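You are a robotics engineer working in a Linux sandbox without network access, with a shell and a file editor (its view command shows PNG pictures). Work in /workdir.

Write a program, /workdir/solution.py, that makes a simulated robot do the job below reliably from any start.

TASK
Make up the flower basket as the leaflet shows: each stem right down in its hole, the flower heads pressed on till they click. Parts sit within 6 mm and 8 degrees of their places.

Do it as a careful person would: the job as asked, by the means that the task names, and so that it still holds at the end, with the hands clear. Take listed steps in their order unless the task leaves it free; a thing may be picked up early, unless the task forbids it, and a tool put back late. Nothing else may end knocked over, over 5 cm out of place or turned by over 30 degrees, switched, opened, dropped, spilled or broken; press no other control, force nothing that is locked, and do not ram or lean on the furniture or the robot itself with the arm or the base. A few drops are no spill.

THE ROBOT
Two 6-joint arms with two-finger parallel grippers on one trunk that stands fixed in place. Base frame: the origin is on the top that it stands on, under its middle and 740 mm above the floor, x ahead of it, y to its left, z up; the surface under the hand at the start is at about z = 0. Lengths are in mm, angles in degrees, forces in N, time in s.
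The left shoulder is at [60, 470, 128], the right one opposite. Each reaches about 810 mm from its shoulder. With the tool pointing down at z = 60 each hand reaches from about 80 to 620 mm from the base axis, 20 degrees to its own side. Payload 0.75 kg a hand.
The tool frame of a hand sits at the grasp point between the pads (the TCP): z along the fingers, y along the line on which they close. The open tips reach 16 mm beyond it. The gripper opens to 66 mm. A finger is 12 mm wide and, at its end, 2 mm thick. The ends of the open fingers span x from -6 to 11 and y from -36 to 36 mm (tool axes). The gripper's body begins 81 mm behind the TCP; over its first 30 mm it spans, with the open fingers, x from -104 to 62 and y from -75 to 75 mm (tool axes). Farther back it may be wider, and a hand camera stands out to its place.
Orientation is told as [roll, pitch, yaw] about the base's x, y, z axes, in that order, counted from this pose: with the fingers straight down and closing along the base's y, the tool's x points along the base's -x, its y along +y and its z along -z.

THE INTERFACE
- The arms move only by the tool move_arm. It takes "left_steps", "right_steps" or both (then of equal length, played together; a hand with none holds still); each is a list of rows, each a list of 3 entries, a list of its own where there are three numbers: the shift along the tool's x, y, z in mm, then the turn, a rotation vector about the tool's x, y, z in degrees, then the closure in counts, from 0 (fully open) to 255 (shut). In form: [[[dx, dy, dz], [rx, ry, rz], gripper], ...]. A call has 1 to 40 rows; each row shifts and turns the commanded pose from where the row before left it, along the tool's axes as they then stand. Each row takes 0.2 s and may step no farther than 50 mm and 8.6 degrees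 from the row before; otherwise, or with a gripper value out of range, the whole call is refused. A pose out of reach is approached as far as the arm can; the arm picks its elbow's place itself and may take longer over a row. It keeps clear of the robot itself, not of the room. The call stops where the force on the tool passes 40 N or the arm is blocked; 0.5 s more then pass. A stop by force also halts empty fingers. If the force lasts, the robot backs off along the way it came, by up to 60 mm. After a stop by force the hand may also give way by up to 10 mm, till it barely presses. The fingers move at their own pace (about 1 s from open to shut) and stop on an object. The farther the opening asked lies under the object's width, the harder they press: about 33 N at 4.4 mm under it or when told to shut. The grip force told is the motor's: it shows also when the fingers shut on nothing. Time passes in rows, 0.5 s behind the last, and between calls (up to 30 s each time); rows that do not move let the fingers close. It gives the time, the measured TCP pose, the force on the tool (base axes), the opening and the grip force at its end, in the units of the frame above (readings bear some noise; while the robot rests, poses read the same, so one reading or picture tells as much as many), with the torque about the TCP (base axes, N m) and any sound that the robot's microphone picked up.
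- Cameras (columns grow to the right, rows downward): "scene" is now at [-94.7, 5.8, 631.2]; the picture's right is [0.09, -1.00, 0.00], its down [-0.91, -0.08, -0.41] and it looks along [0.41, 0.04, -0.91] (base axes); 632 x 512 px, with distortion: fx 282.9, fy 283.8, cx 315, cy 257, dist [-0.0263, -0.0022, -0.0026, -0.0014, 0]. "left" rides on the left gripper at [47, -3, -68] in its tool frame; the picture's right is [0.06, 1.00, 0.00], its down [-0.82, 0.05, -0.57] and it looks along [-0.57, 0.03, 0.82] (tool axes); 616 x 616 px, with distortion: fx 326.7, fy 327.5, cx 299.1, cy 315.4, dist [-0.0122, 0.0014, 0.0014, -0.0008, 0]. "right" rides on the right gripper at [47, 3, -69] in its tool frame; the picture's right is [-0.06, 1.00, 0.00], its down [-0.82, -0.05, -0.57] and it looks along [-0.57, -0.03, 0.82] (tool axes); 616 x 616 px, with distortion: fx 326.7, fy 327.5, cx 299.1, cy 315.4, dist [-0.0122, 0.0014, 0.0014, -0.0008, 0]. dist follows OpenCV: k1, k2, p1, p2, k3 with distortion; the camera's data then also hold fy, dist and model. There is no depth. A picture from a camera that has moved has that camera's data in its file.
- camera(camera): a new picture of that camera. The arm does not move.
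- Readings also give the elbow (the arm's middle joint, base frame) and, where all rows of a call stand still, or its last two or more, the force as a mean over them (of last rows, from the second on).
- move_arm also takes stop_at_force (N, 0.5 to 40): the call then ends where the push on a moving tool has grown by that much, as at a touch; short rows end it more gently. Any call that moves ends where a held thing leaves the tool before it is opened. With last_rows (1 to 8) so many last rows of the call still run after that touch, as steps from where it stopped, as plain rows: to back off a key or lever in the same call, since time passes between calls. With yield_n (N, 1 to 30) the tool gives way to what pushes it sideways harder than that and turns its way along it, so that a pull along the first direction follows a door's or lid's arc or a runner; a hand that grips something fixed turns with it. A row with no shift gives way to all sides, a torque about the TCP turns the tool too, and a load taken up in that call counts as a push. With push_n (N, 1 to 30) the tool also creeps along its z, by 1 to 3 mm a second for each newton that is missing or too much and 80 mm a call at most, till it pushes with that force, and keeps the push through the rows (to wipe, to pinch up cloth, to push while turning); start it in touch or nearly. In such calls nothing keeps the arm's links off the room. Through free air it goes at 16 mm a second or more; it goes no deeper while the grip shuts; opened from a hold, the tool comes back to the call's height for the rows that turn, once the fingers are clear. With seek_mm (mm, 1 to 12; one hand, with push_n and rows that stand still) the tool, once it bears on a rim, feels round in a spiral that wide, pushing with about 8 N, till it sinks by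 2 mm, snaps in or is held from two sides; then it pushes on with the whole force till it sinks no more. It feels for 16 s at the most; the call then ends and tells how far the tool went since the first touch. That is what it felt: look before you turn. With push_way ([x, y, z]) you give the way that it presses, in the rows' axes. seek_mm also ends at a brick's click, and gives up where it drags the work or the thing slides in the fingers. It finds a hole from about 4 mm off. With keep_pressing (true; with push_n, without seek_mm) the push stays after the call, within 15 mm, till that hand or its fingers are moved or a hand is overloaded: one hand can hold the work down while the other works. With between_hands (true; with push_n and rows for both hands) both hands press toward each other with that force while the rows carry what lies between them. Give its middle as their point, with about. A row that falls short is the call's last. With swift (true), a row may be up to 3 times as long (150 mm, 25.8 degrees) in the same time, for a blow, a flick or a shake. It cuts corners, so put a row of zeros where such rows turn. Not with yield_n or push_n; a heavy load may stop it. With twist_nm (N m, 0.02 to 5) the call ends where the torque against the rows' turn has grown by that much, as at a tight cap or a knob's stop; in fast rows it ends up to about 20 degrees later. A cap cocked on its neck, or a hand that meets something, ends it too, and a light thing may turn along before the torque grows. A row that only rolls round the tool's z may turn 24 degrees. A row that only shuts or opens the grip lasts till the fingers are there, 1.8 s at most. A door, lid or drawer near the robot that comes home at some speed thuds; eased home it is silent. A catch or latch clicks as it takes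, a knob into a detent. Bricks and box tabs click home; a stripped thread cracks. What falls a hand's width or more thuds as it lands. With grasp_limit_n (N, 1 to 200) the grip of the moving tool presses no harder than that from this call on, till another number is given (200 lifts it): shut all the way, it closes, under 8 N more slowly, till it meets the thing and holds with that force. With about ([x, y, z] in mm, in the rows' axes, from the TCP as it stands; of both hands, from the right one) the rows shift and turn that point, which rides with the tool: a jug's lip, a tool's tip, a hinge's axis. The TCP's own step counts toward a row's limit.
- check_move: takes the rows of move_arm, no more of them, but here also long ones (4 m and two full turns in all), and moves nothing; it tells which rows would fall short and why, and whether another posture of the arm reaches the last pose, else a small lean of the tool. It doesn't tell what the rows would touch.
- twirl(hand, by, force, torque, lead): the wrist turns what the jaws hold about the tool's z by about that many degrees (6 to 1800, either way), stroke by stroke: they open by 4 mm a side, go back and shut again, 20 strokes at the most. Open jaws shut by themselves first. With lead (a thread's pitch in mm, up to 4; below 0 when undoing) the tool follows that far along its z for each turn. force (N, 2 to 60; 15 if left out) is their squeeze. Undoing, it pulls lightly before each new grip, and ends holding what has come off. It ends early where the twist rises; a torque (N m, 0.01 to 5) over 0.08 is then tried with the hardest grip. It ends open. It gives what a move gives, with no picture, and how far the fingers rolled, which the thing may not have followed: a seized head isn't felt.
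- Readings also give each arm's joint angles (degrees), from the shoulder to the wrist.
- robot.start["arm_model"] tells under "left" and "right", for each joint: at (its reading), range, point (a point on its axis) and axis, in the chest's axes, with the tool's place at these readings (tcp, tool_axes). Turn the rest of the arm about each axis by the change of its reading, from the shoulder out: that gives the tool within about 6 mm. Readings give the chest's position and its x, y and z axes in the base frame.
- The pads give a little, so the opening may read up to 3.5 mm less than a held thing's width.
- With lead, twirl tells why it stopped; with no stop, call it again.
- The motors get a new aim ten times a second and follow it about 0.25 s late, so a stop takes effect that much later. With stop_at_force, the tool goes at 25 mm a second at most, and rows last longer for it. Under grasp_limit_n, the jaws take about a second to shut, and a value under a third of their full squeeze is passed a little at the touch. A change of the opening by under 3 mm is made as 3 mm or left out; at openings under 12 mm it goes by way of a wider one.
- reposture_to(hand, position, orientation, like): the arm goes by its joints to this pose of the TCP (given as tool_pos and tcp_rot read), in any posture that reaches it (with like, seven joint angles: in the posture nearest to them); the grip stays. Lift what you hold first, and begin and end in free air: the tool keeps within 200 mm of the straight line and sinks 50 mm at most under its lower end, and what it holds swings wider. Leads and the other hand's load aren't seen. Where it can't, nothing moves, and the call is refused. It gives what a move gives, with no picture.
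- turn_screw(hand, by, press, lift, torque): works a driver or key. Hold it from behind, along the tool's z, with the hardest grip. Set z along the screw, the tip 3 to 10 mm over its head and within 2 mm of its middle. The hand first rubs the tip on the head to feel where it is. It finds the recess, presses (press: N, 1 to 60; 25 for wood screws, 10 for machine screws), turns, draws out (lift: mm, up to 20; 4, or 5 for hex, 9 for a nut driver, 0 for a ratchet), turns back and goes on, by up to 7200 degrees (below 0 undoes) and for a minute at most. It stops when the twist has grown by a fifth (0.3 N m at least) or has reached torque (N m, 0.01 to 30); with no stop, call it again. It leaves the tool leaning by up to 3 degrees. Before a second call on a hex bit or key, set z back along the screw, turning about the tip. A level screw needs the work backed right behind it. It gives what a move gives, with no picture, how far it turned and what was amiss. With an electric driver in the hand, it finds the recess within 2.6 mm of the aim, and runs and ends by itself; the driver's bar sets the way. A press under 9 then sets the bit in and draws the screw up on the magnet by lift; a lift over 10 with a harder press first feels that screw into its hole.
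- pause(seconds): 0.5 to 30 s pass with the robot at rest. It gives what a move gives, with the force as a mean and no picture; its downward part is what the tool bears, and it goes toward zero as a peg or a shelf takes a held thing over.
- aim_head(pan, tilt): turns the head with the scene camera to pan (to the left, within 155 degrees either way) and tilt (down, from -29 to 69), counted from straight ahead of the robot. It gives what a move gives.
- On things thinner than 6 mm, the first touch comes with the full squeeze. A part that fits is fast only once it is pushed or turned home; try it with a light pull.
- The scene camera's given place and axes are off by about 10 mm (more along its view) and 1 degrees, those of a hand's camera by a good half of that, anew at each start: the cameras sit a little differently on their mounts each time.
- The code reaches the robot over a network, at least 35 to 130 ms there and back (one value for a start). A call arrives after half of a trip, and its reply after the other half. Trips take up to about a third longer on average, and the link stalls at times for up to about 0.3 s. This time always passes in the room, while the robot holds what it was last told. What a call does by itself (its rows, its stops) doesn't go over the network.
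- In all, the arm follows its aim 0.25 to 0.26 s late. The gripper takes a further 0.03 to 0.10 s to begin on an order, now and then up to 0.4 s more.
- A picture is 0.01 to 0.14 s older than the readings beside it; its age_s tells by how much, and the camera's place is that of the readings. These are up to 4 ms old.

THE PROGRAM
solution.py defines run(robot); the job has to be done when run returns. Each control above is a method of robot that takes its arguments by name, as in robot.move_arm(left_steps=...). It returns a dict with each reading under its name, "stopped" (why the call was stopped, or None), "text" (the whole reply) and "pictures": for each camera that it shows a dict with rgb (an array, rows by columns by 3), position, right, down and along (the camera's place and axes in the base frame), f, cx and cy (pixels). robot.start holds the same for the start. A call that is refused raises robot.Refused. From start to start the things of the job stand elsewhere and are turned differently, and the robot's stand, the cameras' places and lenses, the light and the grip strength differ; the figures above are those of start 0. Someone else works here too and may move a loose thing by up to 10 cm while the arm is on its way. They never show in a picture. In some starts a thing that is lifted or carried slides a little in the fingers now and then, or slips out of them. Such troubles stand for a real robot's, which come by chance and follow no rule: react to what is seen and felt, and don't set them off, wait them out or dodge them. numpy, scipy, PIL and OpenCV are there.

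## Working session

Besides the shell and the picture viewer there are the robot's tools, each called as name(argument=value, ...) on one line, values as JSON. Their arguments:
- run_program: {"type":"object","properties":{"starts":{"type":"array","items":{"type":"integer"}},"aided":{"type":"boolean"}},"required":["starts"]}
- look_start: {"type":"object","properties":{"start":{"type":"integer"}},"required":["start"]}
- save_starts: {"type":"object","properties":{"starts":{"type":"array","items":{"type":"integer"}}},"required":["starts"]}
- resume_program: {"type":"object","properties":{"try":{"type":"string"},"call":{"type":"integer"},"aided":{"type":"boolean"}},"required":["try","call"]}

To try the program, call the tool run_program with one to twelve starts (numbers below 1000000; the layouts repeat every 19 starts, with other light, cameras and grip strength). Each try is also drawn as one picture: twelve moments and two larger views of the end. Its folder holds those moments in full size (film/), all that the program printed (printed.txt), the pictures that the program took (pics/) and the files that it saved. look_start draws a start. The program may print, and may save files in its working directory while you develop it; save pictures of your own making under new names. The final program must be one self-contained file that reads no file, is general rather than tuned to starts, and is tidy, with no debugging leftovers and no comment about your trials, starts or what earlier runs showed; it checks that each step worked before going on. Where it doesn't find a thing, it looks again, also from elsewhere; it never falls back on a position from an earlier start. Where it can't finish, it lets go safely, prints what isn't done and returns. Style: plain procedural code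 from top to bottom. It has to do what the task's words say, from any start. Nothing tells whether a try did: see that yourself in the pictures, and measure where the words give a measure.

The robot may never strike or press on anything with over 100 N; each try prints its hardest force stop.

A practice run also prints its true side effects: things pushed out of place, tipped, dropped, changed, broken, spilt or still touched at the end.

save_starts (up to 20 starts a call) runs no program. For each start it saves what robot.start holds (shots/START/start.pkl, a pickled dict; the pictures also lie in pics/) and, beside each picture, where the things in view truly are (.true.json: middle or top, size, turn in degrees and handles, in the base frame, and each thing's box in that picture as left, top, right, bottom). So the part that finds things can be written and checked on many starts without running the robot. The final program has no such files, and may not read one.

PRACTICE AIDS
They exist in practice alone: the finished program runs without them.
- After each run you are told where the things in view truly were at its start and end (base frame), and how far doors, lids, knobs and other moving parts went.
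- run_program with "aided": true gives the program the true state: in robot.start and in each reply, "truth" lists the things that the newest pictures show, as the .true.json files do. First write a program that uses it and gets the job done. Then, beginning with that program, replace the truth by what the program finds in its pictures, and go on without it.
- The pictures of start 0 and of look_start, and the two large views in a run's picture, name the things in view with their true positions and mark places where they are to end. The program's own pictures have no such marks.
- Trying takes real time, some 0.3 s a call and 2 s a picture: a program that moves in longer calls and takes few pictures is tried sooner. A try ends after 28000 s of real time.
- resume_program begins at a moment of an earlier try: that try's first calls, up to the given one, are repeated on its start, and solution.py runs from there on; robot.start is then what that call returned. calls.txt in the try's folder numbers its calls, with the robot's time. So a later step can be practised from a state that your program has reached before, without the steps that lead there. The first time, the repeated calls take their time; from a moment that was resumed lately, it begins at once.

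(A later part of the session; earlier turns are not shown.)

```bash
cd /workdir && cat src/75_grips.py
```

```text
# ---------------------------------------------------------------- where the parts belong

ORDER = ("leaf sprig", "short stem", "long stem", "cosmos head", "pompom head", "lily")
STEM_OF = {"cosmos head": "short stem", "pompom head": "long stem"}
PEG_LENGTH = 7.0
HOLE_BOTTOM, FOAM_TOP = 22.0, 55.0


def engagement(kind):
    """How far a part goes into its hole or onto its peg."""
    return PEG_LENGTH if kind in STEM_OF else FOAM_TOP - HOLE_BOTTOM


def part_at(kind, hole):
    return next((part for part in parts_of(kind) if part.get("hole") == hole), None)


def support_of(kind, hole):
    return part_at(STEM_OF[kind], hole) if kind in STEM_OF else WORLD["basket"]


def seat_of(kind, hole):
    """Pose of a part that is right home at a hole of the basket, or on the stem in that hole."""
    offset = (LENGTH[STEM_OF[kind]] - PEG_LENGTH) * UP if kind in STEM_OF else np.r_[HOLES[hole, :2], HOLE_BOTTOM]
    return support_of(kind, hole)["pose"] @ shift(offset)


def open_holes(kind):
    return [hole for hole, wanted in enumerate(HOLE_KINDS)
            if wanted == STEM_OF.get(kind, kind) and support_of(kind, hole) and not part_at(kind, hole)]


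def set_parts():
    return [part for part in WORLD["parts"] if "hole" in part]


def loose_parts(kind):
    return [part for part in parts_of(kind) if "hole" not in part]


def at_seat(part, hole):
    seat = seat_of(part["kind"], hole)
    return norm(origin(part["pose"]) - origin(seat)) < 5 and angle_between(axis_of(part["pose"]), axis_of(seat)) < 9


# ---------------------------------------------------------------- choosing grips and ways to put parts down

# For each kind: height of a grip along the part, the part's width there, the least width that the fingers read
# when they hold it there, and the least angle between the fingers and the part's axis.
GRIPS = {"leaf sprig": [(65, 26, 12, 0)], "short stem": [(65, 11.6, 8.5, 0)], "long stem": [(95, 11.6, 8.5, 0)],
         "cosmos head": [(21, 44, 24, 0), (4.5, 15.2, 11, 100)], "pompom head": [(24, 32, 18, 0)],
         "lily": [(155, 38, 8, 0), (122, 5.6, 2, 50)]}
GRIP_ANGLES = np.r_[-160:-39:20, 0:181:10]
PAD_DEPTHS = (9.0, 12.5)
APPROACH = 55.0
RELEASE_PLAY = 13.0
LAYING_COST = 12.0


def passage(hand, tools, opening, things):
    """Joints at the stations of straight moves (tool poses, a row for each move), and a worth for each move:
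    its least room, up to 9 mm, less something for a twisted wrist. It is far below zero if the move cannot be made."""
    joints = joints_for(hand, tools, joints_for(hand, tools[:, :1]))
    with np.errstate(invalid="ignore"):
        smooth = ((abs(joints[..., 4]) > 15) & (joints[..., 2] > 32) & (abs(joints[..., 5]) < 160)
                  & (abs(joints - joints[:, :1]).max(-1) < 60) & (joints[..., 4] < JOINT_HIGH[4] - 4)).all(1)
    worth = np.full(len(tools), -99.0)
    room = clearance(hand, joints[smooth], opening, things).min(-1)
    worth[smooth] = np.where(room > 0, np.minimum(room, 9) - abs(joints[smooth, 0]) @ [0, 0, 0, 0.015, 0, 0.008], -99)
    return joints, worth


def stations(tools, rises, backs=()):
    """Tool poses that are raised, and ones that are drawn back along the fingers."""
    return np.stack([shift(np.multiply.outer(rise, UP)) @ tools for rise in rises]
                    + [tools @ shift(-back * UP) for back in backs], 1)


def grip_options(hand, part):
    """Ways to take a part, with the best spin about its axis for each way to hold it."""
    part["pose"] = along(origin(part["pose"]), axis_of(part["pose"]))
    spins = np.arange(0, 360, 12.0)
    angle, depth, spin = grid(GRIP_ANGLES, PAD_DEPTHS, spins)
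    for rank, (height, width, narrowest, least_angle) in enumerate(GRIPS[part["kind"]]):
        grips = shift(height * UP) @ pointing(spin, angle) @ shift(-np.c_[np.full(len(depth), 3), 0 * depth, depth])
        tools = part["pose"] @ grips
        usable = (angle_between(axis_of(tools), -UP) < 72) & (abs(angle) >= least_angle)
        lifting = passage(hand, stations(tools[usable], (0, 25, 55)), width, standing_things(part))[1]
        for opening in (width + 22, width + 11):
            worth = np.full(len(tools), -99.0)
            coming = passage(hand, stations(tools[usable], [0], (20, APPROACH)), opening, standing_things())[1]
            worth[usable] = np.minimum(coming, lifting + 2)
            worth -= 0.1 * np.maximum(abs(angle - 30) - 5, 0) + 0.5 * (depth - min(PAD_DEPTHS)) + 3 * rank
            worth -= 0.01 * max(norm(middle(part) - SHOULDER[hand]) - 450, 0)
            for best in np.arange(0, len(worth), len(spins)) + worth.reshape(-1, len(spins)).argmax(1):
                if worth[best] > -50:
                    yield {"worth": worth[best], "hand": hand, "part": part, "tool": grips[best], "height": height,
                           "opening": opening, "width": width, "narrowest": narrowest,
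                           "hold": (hand, height, angle[best], depth[best])}


def way_to_set(hand, kind, in_hand, width):
    """Best way to bring a held part to a free place in the basket."""
    hole, spin = grid(open_holes(kind), np.arange(0, 360, 10.0))
    seats = np.repeat([seat_of(kind, hole) for hole in open_holes(kind)], 36, axis=0)
    tallest = max([part["pose"][2, 3] + LENGTH[part["kind"]] for part in set_parts()], default=0)
    rise = max(tallest + 14 - seats[0, 2, 3], engagement(kind) + 36)
    tools = seats @ turn(2, spin) @ inverse(in_hand)
    joints, worth = passage(hand, stations(tools, (0, rise / 3, 2 * rise / 3, rise), [30]),
                            width + RELEASE_PLAY, standing_things())
    far = norm(origin(seats) - SHOULDER[hand])
    best = np.argmax(worth + 0.04 * far)
    return {"worth": worth[best], "hole": hole[best], "down": joints[best, 0], "above": joints[best, 3]}


def bare_table(points):
    """Which points of the table the last overview shows free of anything."""
    scene = WORLD["scene"]
    plain = (abs(tint(scene, "hue")) < 0.12) & (tint(scene, "black") == 0)
    return sample(cv2.blur(plain.astype(np.float32), (5, 5)), project(scene, points * [1, 1, 0])) > 0.8


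def way_to_lay(hand, kind, in_hand, width):
    """Best way to lay a held part on the table, with its top toward the shoulder if it can be."""
    x, y = grid(np.arange(130, 420, 35.0), -SIDE[hand] * np.arange(-70, 500, 45.0))
    spots = np.c_[x, y, 0 * x]
    around = spots[:, None] + np.r_[ring_marks(25, 5, 6), ring_marks(50, 5, 10)]
    free = np.minimum(distance_to(standing_things(), around, 30.0).min(1), 30 * bare_table(around).all(1))
    spots = spots[np.argsort(-free + 0.04 * abs(norm(spots - SHOULDER[hand]) - 370))[:8]]
    tilts = np.array([0, 50, 75] if kind in STEM_OF else [85, 100, 115])
    spot, heading, tilt, flip = grid(range(len(spots)), np.arange(-180, 180, 30.0), tilts, [0, 180])
    poses = (shift(spots[spot]) @ turn(2, bearing(SHOULDER[hand] - spots[spot]) + heading) @ turn(1, tilt)
             @ turn(2, 90 + flip - bearing(inverse(in_hand)[:3, 1])) @ shift(-LENGTH[kind] / 2 * UP))
    balls = part_balls(kind)
    points = place(poses, balls[:, :3])
    tools = shift(np.outer(3 - (points[..., 2] - balls[:, 3]).min(1), UP)) @ poses @ inverse(in_hand)
    joints, worth = passage(hand, stations(tools, (0, 45), [30]), width + RELEASE_PLAY, standing_things())
    worth += np.minimum(distance_to(standing_things(), points * [1, 1, 0] + 5 * UP).min(1) - 30, 0)
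    worth -= LAYING_COST + 0.04 * abs(heading) + 0.05 * (tilt - tilts[0]) + 0.1 * spot
    best = np.argmax(worth)
    return {"worth": worth[best], "hole": None, "down": joints[best, 0], "above": joints[best, 1]}


def way_to_put(hand, kind, in_hand, width):
    way = way_to_set(hand, kind, in_hand, width)
    return way if way["worth"] > 0 else max(way, way_to_lay(hand, kind, in_hand, width), key=lambda way: way["worth"])


def choose_grip(kind):
    """The grip on a loose part of a kind that is best for both taking it and putting it down."""
    options = [option for part in loose_parts(kind) for hand in SIDE for option in grip_options(hand, part)]
    for option in options:
        option["worth"] -= 3 * option["part"].get("failed", []).count(option["hold"][:3])
    best, total, weighed = None, -50, set()
    for option in sorted(options, key=lambda option: -option["worth"]):
        if option["worth"] + 9 <= total:
            break
        if option["hold"] not in weighed:
            weighed.add(option["hold"])
            worth = option["worth"] + way_to_put(option["hand"], kind, inverse(option["tool"]), option["width"])["worth"]
            if worth > total:
                best, total = option, worth
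    if best is None:
        raise Trouble("there is no room to take a " + kind)
    return best
```

```bash
cd /workdir && cat src/80_job.py; cat dev/e17.py dev/lib3.py dev/build.sh
```

```text
# ---------------------------------------------------------------- taking and letting go

def holding(hand):
    return ARM[hand]["width"] > 1.5


def forget(part):
    """Strikes a part that is not where it was thought to be, so that it is looked for again."""
    WORLD["parts"] = [other for other in WORLD["parts"] if other is not part]
    WORLD["lost at"] = np.r_[middle(part)[:2], min(middle(part)[2], 60)]


def make_room(robot, hand, postures):
    """Sends the other arm away if it is near to where this one is to go."""
    other = OTHER[hand]
    if gap_to_balls(*arm_balls(hand, np.array(postures), FULL_OPENING), balls_now(other)).min() < 25:
        travel(robot, other, rest_joints(other), False)


def withdraw(robot, hand):
    """Draws the hand straight out of a tight place: upward if it holds something, else the way with most room."""
    aim = ARM[hand]["aim"]
    tool = tool_at(hand, aim)
    shares = np.array([1.0] if ARM[hand]["holds"] else [0.5, 0, 1, -0.25])[:, None]
    ways = unit(shares * UP - (1 - shares) * axis_of(tool))
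    tools = shift(ways[:, None] * np.arange(8, 57, 8.0)[:, None]) @ tool
    room = clearance(hand, joints_for(hand, tools, aim), ARM[hand]["width"], standing_things(),
                     other=balls_now(OTHER[hand]))
    best = np.argmax(np.minimum(room, 10).min(1) + np.clip(room, -5, 10).mean(1))
    move_straight(robot, hand, tools[best, max(np.sum(room[best] > -99) - 1, 0)], 8)


def come_to(robot, hand, point, target, tolerance, tries):
    """Nudges a point of the tool till it is at a target."""
    for _ in range(tries):
        miss = target - place(tool_now(hand), point)
        if norm(miss[:2]) < tolerance and abs(miss[2]) < 2:
            break
        nudge(robot, hand, point, target)


def pick_up(robot, grip):
    hand, part, arm = grip["hand"], grip["part"], ARM[grip["hand"]]
    part["failed"] = part.get("failed", []) + [grip["hold"][:3]]
    joints = passage(hand, stations((part["pose"] @ grip["tool"])[None], (0, 55), [APPROACH]), 0, [])[0][0]
    make_room(robot, hand, joints)
    set_opening(robot, hand, grip["opening"])
    travel(robot, hand, joints[2])
    if settle_at_rest(part, [look(robot, hand)]) < 0.45:
        forget(part)
        raise Trouble("the " + part["kind"] + " is not where it was")
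    tool, pads = part["pose"] @ grip["tool"], place(inverse(grip["tool"]), grip["height"] * UP)
    for back, tolerance in ((22, 2.0), (0, 1.5)):
        move_straight(robot, hand, tool @ shift(-back * UP), 7)
        come_to(robot, hand, pads, place(tool, pads - back * UP), tolerance, 2)
    seen = inverse(tool_now(hand)) @ part["pose"]
    if not grip["narrowest"] < set_opening(robot, hand, 0) < grip["width"] + 4:
        set_opening(robot, hand, grip["opening"])
        withdraw(robot, hand)
        forget(part)
        raise Trouble("the " + part["kind"] + " was not gripped as planned")
    centred = along(place(seen, grip["height"] * UP) * [1, 0, 1], axis_of(seen) * [1, 0, 1])
    arm.update({"holds": part, "grip": grip, "in hand": centred @ shift(-grip["height"] * UP), "tries": 0})
    withdraw(robot, hand)
    if not holding(hand):
        raise Trouble("the " + part["kind"] + " slipped out of the fingers")


def relax(robot, hand, load=0.0):
    """Takes the strain off an arm, leaving it where it is."""
    joints = joints_now(hand)
    ARM[hand]["aim"], ARM[hand]["play"] = joints, np.zeros(6)
    follow(robot, hand, [joints] * 3, forces=np.outer([2 / 3, 1 / 3, 0], -load * UP))


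def press(robot, hand, most):
    """Presses straight down on what the hand touches, ever harder, till it clicks or the force is reached."""
    joints, snaps, load = joints_now(hand), WORLD["snaps"], 0.0
    ARM[hand]["aim"] = joints
    while load < most and WORLD["snaps"] == snaps and ARM[hand]["force"][2] < 30:
        if follow(robot, hand, [joints] * 3, forces=np.outer(load + np.array([1, 2, 3]), -UP)):
            raise Trouble("the arm stopped while it pressed")
        load += 3
    relax(robot, hand, load)


def let_go(robot, hand):
    arm = ARM[hand]
    set_opening(robot, hand, arm["grip"]["width"] + RELEASE_PLAY)
    arm["holds"]["pose"], arm["holds"] = tool_now(hand) @ arm["in hand"], None
    withdraw(robot, hand)


def lay_down(robot, hand, way):
    """Lays the held part on the table, to be taken anew."""
    part = ARM[hand]["holds"]
    make_room(robot, hand, [way["down"], way["above"]])
    travel(robot, hand, way["above"])
    move_straight(robot, hand, tool_at(hand, way["down"]), 5)
    relax(robot, hand)
    let_go(robot, hand)
    forget(part)


# ---------------------------------------------------------------- setting a part in its place

CAMERA_SLACK = np.r_[4, 4, 4, 0.6, 0.6, 0.6]


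def shows(view, points, things):
    """Whether a view has points in plain sight."""
    pixels = project(view, points)
    return (in_picture(view, pixels, 12) & ~hidden(view, points, things)
            & (sample(cv2.blur(tint(view, "black"), (15, 15)), pixels) < 0.6)).all()


def watch(robot, hand, kind, targets, things, postures, headings):
    """A view of targets by the hand that is not at work, from the side that adds most to the headings that they
    have been seen from. The postures are those that the working arm needs room for."""
    worker, target = OTHER[hand], targets.mean(0)
    points, radii = arm_balls(worker, np.array(postures), FULL_OPENING, load_of(worker))
    needed = points.reshape(-1, 3), np.tile(radii, len(postures))
    joints, eyes = viewpoints(hand, target, [56, 66, 76] if kind in STEM_OF else [40, 50, 60], [170, 215, 280], needed)
    if not len(joints):
        raise Trouble("there is no room to watch from")
    sight = free_sight(eyes, targets, things, arm_balls(worker, ARM[worker]["aim"], ARM[worker]["width"]))
    apart = np.min([abs(np.sin(np.radians(bearing(target - eyes) - heading))) for heading in headings], axis=0)
    worth = 2.5 * np.minimum(sight, 4) + 12 * apart - 0.03 * norm(eyes - target) - 0.02 * norm(joints - ARM[hand]["aim"])
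    if ARM[hand]["closure"]:
        set_opening(robot, hand, FULL_OPENING)
    travel(robot, hand, joints[np.argmax(worth)], False)
    return look(robot, hand)


def tie_to_basket(views):
    """Fits the basket to the first view, and the cameras of the other views to the basket."""
    slack = [np.zeros(6)] + [CAMERA_SLACK] * (len(views) - 1)
    fit_furniture("basket", views, 6, np.r_[4, 4, 2.5, 0, 0, 2], slack)
    return slack


def measure(robot, hand, way, own, sides):
    """Finds where the held part and its place are, as the holding hand has it, from so many sides at the least."""
    arm, part = ARM[hand], ARM[hand]["holds"]
    kind, support = part["kind"], support_of(part["kind"], way["hole"])
    part["pose"] = tool_now(hand) @ arm["in hand"]
    targets = np.array([origin(part["pose"]), place(seat_of(kind, way["hole"]), (engagement(kind) + 2) * UP)])
    things, views = standing_things(support if kind in STEM_OF else None), [own]
    headings = [bearing(targets[0] - origin(own["pose"]))]
    plain = shows(own, targets[1:], things + [part])
    for count in range(1 if plain else sides):
        views.append(watch(robot, OTHER[hand], kind, targets, things, [arm["aim"], way["down"]], headings))
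        headings = headings[:plain + count] + [bearing(targets[0] - origin(views[-1]["pose"]))]
    slack = tie_to_basket(views)
    if kind in STEM_OF and settle_at_rest(support, views, 1.5) < 0.35:
        raise Trouble("the " + support["kind"] + " is not where it was set")
    pads = tool_now(hand) @ shift(place(arm["in hand"], arm["grip"]["height"] * UP))
    spread = np.r_[2.5, 1.5, 2.5, 6, 7, 6] if kind in STEM_OF else np.r_[3, 1, 3, 2.5, 5, 2.5]
    for doubt in (1, 3):
        part["pose"] = tool_now(hand) @ arm["in hand"]
        if settle(part, views, pads, doubt * spread) > 0.5:
            break
    else:
        raise Trouble("the " + kind + " is not seen in the fingers")
    fit([(part, pads, spread), (support, shift(targets[1]), np.r_[2, 2, 1.5, 0, 0, 0.5])], views, 2.5, slack)
    arm["in hand"] = inverse(tool_now(hand)) @ part["pose"]


def line_up(robot, hand, hole, gap):
    """Holds the part in line with its place, a gap short of it."""
    kind, tool = ARM[hand]["holds"]["kind"], tool_now(hand)
    pose, seat = tool @ ARM[hand]["in hand"], seat_of(kind, hole)
    righting = twist(np.r_[STILL, angle_between(axis_of(pose), axis_of(seat)) * unit(np.cross(axis_of(pose), axis_of(seat)))])
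    foot = place(seat, (engagement(kind) + gap) * UP)
    move_straight(robot, hand, shift(foot) @ righting @ shift(-origin(pose)) @ tool, 8)


def height_over(hand, hole):
    """How far the held part is from being right home."""
    seat = seat_of(ARM[hand]["holds"]["kind"], hole)
    return origin(inverse(seat) @ tool_now(hand) @ ARM[hand]["in hand"])[2]


def lower(robot, hand, hole, height):
    way = (height - height_over(hand, hole)) * axis_of(seat_of(ARM[hand]["holds"]["kind"], hole))
    move_straight(robot, hand, shift(way) @ tool_at(hand, ARM[hand]["aim"]), 3.5)


def enter(robot, hand, hole):
    """Starts the held part into its hole or onto its peg. The arm is soft, so it stays behind if the part misses."""
    kind = ARM[hand]["holds"]["kind"]
    line_up(robot, hand, hole, 6)
    come_to(robot, hand, origin(ARM[hand]["in hand"]), place(seat_of(kind, hole), (engagement(kind) + 3) * UP), 0.6, 8)
    lower(robot, hand, hole, engagement(kind) - (9 if kind in STEM_OF else 12))
    return height_over(hand, hole) < engagement(kind) - (3.5 if kind in STEM_OF else 5.5)


def hover(robot, hand):
    """Brings the held part upright over its place, above all that is in the basket. Returns the way to put it."""
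    arm, part = ARM[hand], ARM[hand]["holds"]
    for _ in range(3):
        way = way_to_put(hand, part["kind"], arm["in hand"], arm["grip"]["width"])
        if way["hole"] is None or way["worth"] < -50:
            break
        make_room(robot, hand, [way["down"], way["above"]])
        travel(robot, hand, way["above"])
        own = look(robot, hand)
        check_furniture(look(robot, "scene"), own)
        measure(robot, hand, way, own, 1)
        if angle_between(axis_of(part["pose"]), UP) < 7:
            break
    return way


def set_in_place(robot, hand, way):
    part, hole, snaps = ARM[hand]["holds"], way["hole"], WORLD["snaps"]
    kind = part["kind"]
    for attempt in range(4):
        line_up(robot, hand, hole, 10 if kind in STEM_OF else 16)
        measure(robot, hand, way, look(robot, hand), 2)
        if enter(robot, hand, hole):
            break
    else:
        raise Trouble("the " + kind + " does not go in")
    if kind not in STEM_OF:
        lower(robot, hand, hole, -2)
    press(robot, hand, 15 if kind in STEM_OF else 3)
    let_go(robot, hand)
    part.update(hole=hole, pose=seat_of(kind, hole), clicked=WORLD["snaps"] > snaps, presses=0)
    views = [look(robot, hand), look(robot, OTHER[hand])]
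    tie_to_basket(views)
    seen = settle(part, views, part["pose"] @ shift(engagement(kind) * UP), [1, 1, 4, 2, 2, 0])
    if not part["clicked"] and (seen < 0.4 or not at_seat(part, hole)):
        forget(part)
        raise Trouble("the " + kind + " did not stay in its place")


def press_home(robot, part):
    """Presses a head that has not clicked yet with the fingertips."""
    part["presses"] += 1
    tips, snaps, ways = np.array([6.0, 0, 16]), WORLD["snaps"], []
    heading, lean = grid(np.arange(-180, 180, 10.0), [10, 20, 30, 40])
    for hand in SIDE:
        tools = shift(place(part["pose"], LENGTH[part["kind"]] * UP)) @ pointing(heading, lean) @ shift(-tips)
        joints, worth = passage(hand, stations(tools, (0, 12, 45)), 8, standing_things(part))
        best = np.argmax(worth - 0.1 * lean)
        ways.append((worth[best] - 0.1 * lean[best], hand, joints[best]))
    worth, hand, joints = max(ways, key=lambda way: way[0])
    if worth < -50:
        raise Trouble("there is no room to press the " + part["kind"])
    make_room(robot, hand, joints)
    travel(robot, hand, joints[2])
    set_opening(robot, hand, 8)
    if settle(part, [look(robot, hand)], part["pose"], [3, 3, 1, 1, 1, 0]) < 0.4:
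        raise Trouble("the " + part["kind"] + " is not where it was set")
    top = place(part["pose"], LENGTH[part["kind"]] * UP)
    move_straight(robot, hand, tool_at(hand, joints[1]), 8)
    come_to(robot, hand, tips, top + 5 * UP, 1.0, 4)
    move_straight(robot, hand, shift(-10 * UP) @ tool_at(hand, ARM[hand]["aim"]), 3)
    press(robot, hand, 27)
    part["clicked"] = WORLD["snaps"] > snaps
    move_straight(robot, hand, tool_at(hand, joints[2]), 8)


# ---------------------------------------------------------------- the job

MOST_TROUBLES = 30


def take_stock(robot):
    """Frees the hands, and finds again what has been moved, dropped or laid down."""
    for hand, arm in ARM.items():
        part = arm["holds"]
        if part and set_opening(robot, hand, 0) is not None and not holding(hand):
            part["pose"], arm["holds"] = tool_now(hand) @ arm["in hand"], None
            forget(part)
        if clearance(hand, arm["aim"], arm["width"], standing_things(), load_of(hand)) < 8:
            withdraw(robot, hand)
    overview(robot)
    for kind in ("basket", "tray", "rack"):
        if WORLD[kind]["moved"]:
            survey(robot, kind)
    for kind in ORDER:
        if missing(kind) and open_holes(kind):
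            seek(robot, kind, places=[WORLD["lost at"]] if "lost at" in WORLD else [])
            for part in loose_parts(kind):
                for hole in open_holes(kind):
                    if at_seat(part, hole):
                        part.update(hole=hole, clicked=False, presses=0)


def unpressed():
    return [part for part in set_parts() if part["kind"] in STEM_OF and not part["clicked"]]


def take_step(robot):
    """Does the next thing that the leaflet asks for. Returns whether the table has to be looked over, or None if
    nothing is left to do."""
    for hand, arm in ARM.items():
        if arm["holds"]:
            arm["tries"] += 1
            way = hover(robot, hand) if arm["tries"] < 3 else \
                way_to_lay(hand, arm["holds"]["kind"], arm["in hand"], arm["grip"]["width"])
            if way["worth"] < -50:
                raise Trouble("there is no way to put the " + arm["holds"]["kind"] + " down")
            (lay_down if way["hole"] is None else set_in_place)(robot, hand, way)
            return way["hole"] is None
    for part in unpressed():
        if part["presses"] < 3:
            press_home(robot, part)
            return False
    for kind in ORDER:
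        if open_holes(kind):
            if not loose_parts(kind):
                raise Trouble("a " + kind + " is not to be found")
            pick_up(robot, choose_grip(kind))
            return False
    return None


def run(robot):
    wake(robot)
    prepared, unsure, troubles = False, False, 0
    while unsure is not None and troubles < MOST_TROUBLES:
        try:
            if not prepared:
                prepare(robot)
                prepared = True
            elif unsure:
                take_stock(robot)
            unsure = take_step(robot)
        except (Trouble, robot.Refused) as trouble:
            print("Trouble:", trouble)
            troubles, unsure = troubles + 1, True
    rest_arms(robot)


import traceback, copy
def _state():
    return copy.deepcopy((ARM, {k: v for k, v in WORLD.items() if k not in ('rng', 'scene')}))
_R = []
def _tag(): return f'[{_R[0].n} t{_R[0].t:.0f}]'
class Spy2:
    def __init__(s, robot): s.r = robot; s.start = robot.start; s.Refused = robot.Refused; s.n = 0; s.last = None; s.t = 0; s.truth = []
    def __getattr__(s, name):
        f = getattr(s.r, name)
        def call(**kw):
            r = f(**kw); s.n += 1; s.last = r; s.t = r.get('time_s', s.t)
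            if name == 'camera': s.truth = r.get('truth', [])
            elif 'aim' in ARM.get('right', {}): MOVES.append(dict(n=s.n, name=name, kw=kw, r={k: v for k, v in r.items() if k not in ('text', 'truth', 'pictures')}, aim={h: ARM[h]['aim'].copy() for h in ARM}, cmd={h: ARM[h]['command'].copy() for h in ARM}, by=[f.name for f in traceback.extract_stack()[-8:-1]]))
            for l in r['text'].split('\n'):
                if 'leant' in l or 'heard' in l or l.startswith('stopped'): note('!!', s.n, l[:200])
            return r
        return call
_look = look
def look(robot, camera):
    v = _look(robot, camera)
    LOG.append(dict(n=robot.n, view={k: copy.deepcopy(x) for k, x in v.items() if k != 'rgb'}, state=_state(), truth=robot.truth, stack=[f.name for f in traceback.extract_stack()[-9:-1]]))
    return v
def _true(part):
    c = [t for t in _R[0].truth if t['name'] == part['kind']]
    if not c: return ''
    t = min(c, key=lambda t: norm(np.array(t['centre']) - middle(part))); return f"true-est {np.array(t['centre'])-middle(part)} tilt {t['tilt']} z {t['foot_top_z']}"
def _d(part): return f"{part['kind']} {middle(part)} tilt {angle_between(axis_of(part['pose']), UP):.1f}"
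def _wrap(name, after=None, before=None):
    f = globals()[name]
    def g(*a, **k):
        t = time.process_time()
        if before: note(_tag(), '>', name, before(*a, **k))
        r = f(*a, **k)
        if after:
            s = after(r, *a, **k)
            if s is not None: note(_tag(), name, s, f'cpu {time.process_time()-t:.1f}' if time.process_time() - t > 1.5 else '')
        return r
    globals()[name] = g
_wrap('prepare', lambda r, robot: '; '.join(_d(p) for p in WORLD['parts'] if not buried(p) and 'head' not in p['kind']) + f" n={len(WORLD['parts'])} walls {WORLD['walls']} basket {basket_values(WORLD['basket']['pose'])}")
_wrap('choose_grip', lambda g, kind: f"== {_d(g['part'])} hold {[g['hold'][0]] + [float(x) for x in g['hold'][1:]]} worth {g['worth']:.1f} open {g['opening']} lean {angle_between(axis_of(g['part']['pose'] @ g['tool']), -UP):.0f}")
_wrap('settle', lambda r, part, views, *a: f"{r:.2f} {_d(part)} {_true(part)}" if 'survey' not in [f.name for f in traceback.extract_stack()] else None)
_wrap('pick_up', lambda r, robot, g: f"width {ARM[g['hand']]['width']}")
_wrap('hover', lambda w, robot, h: f"hole {w['hole']} worth {w['worth']:.1f} q {w['down']}")
_wrap('measure', lambda v, robot, h, way, *a: f"foot in seat {origin(inverse(seat_of(ARM[h]['holds']['kind'], way['hole'])) @ ARM[h]['holds']['pose'])} tilt {angle_between(axis_of(ARM[h]['holds']['pose']), UP):.1f} in hand {origin(ARM[h]['in hand'])} basket {origin(WORLD['basket']['pose'])} width {ARM[h]['width']}")
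_wrap('come_to', lambda r, robot, h, p, t, *a: f"miss {t - place(tool_now(h), p)}" if a[0] < 1.2 else None)
_wrap('lower', lambda r, robot, h, hole, height: f"to {height}: {origin(inverse(seat_of(ARM[h]['holds']['kind'], hole)) @ tool_now(h) @ ARM[h]['in hand'])} F {ARM[h]['force']}")
_wrap('relax', lambda r, robot, h, load=0: f"load {load} snaps {WORLD['snaps']}")
_wrap('search', lambda p, kind, views: p and f"{_d(p)} worth {p['worth']:.2f} {_true(p)}")
for _n in ('take_stock', 'lay_down', 'press_home'): _wrap(_n, None, lambda *a: '')
_wrap('survey', None, lambda robot, k: k)
_wrap('seek', None, lambda robot, k, *a, **kw: k)
_print = print
def print(*a, **k):
    if 'file' not in k: note(_tag(), '####', *a)
    _print(*a, **k)
_run = run
def run(robot):
    robot = Spy2(robot); _R.append(robot); t0 = time.process_time(); w0 = time.time()
    try: _run(robot)
    except Exception: print(traceback.format_exc()[-900:])
    finally:
        pickle.dump(dict(log=LOG, moves=MOVES, end=_state()), open('log.pkl', 'wb'))
        print(f"set {len(set_parts())} snaps {WORLD['snaps']} cpu {time.process_time()-t0:.0f} wall {time.time()-w0:.0f}")
exec(open('/workdir/dev/lib2.py').read())
import copy
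def load3(run):
    global RUN
    RUN=sorted(glob.glob(f'/workdir/runs/{run}') or glob.glob(f'/workdir/runs/{run}*'))[-1]
    D=pickle.load(open(RUN+'/log.pkl','rb')); pics=[p for p in sorted(glob.glob(RUN+'/pics/*.png'),key=lambda p:int(os.path.basename(p).split('_')[0])) if not os.path.basename(p).startswith('000')]
    for e,p in zip(D['log'],pics[-len(D['log']):]): e['path']=p
    return {e['n']:e for e in D['log']}
def state(e):
    A,W=copy.deepcopy(e['state']); ARM.clear(); ARM.update(A); WORLD.clear(); WORLD.update(W); WORLD['rng']=np.random.default_rng(0)
def vw(e):
    v=copy.deepcopy(e['view']); v['rgb']=np.array(Image.open(e['path']).convert('RGB')); return v
def save(ims,path,cols=4):
    h=max(i.shape[0] for i in ims); w=max(i.shape[1] for i in ims); rows=(len(ims)+cols-1)//cols
    out=np.zeros((rows*h,min(cols,len(ims))*w,3),np.uint8)
    for k,i in enumerate(ims): out[k//cols*h:k//cols*h+i.shape[0],k%cols*w:k%cols*w+i.shape[1]]=i
    Image.fromarray(out).save(path)
#!/bin/bash
cd /workdir; if [ "$1" = final ]; then cat src/*.py > solution.py; else cat src/*.py dev/devlib.py dev/${1:-e17}.py > solution.py; fi; python -c "import solution"
```

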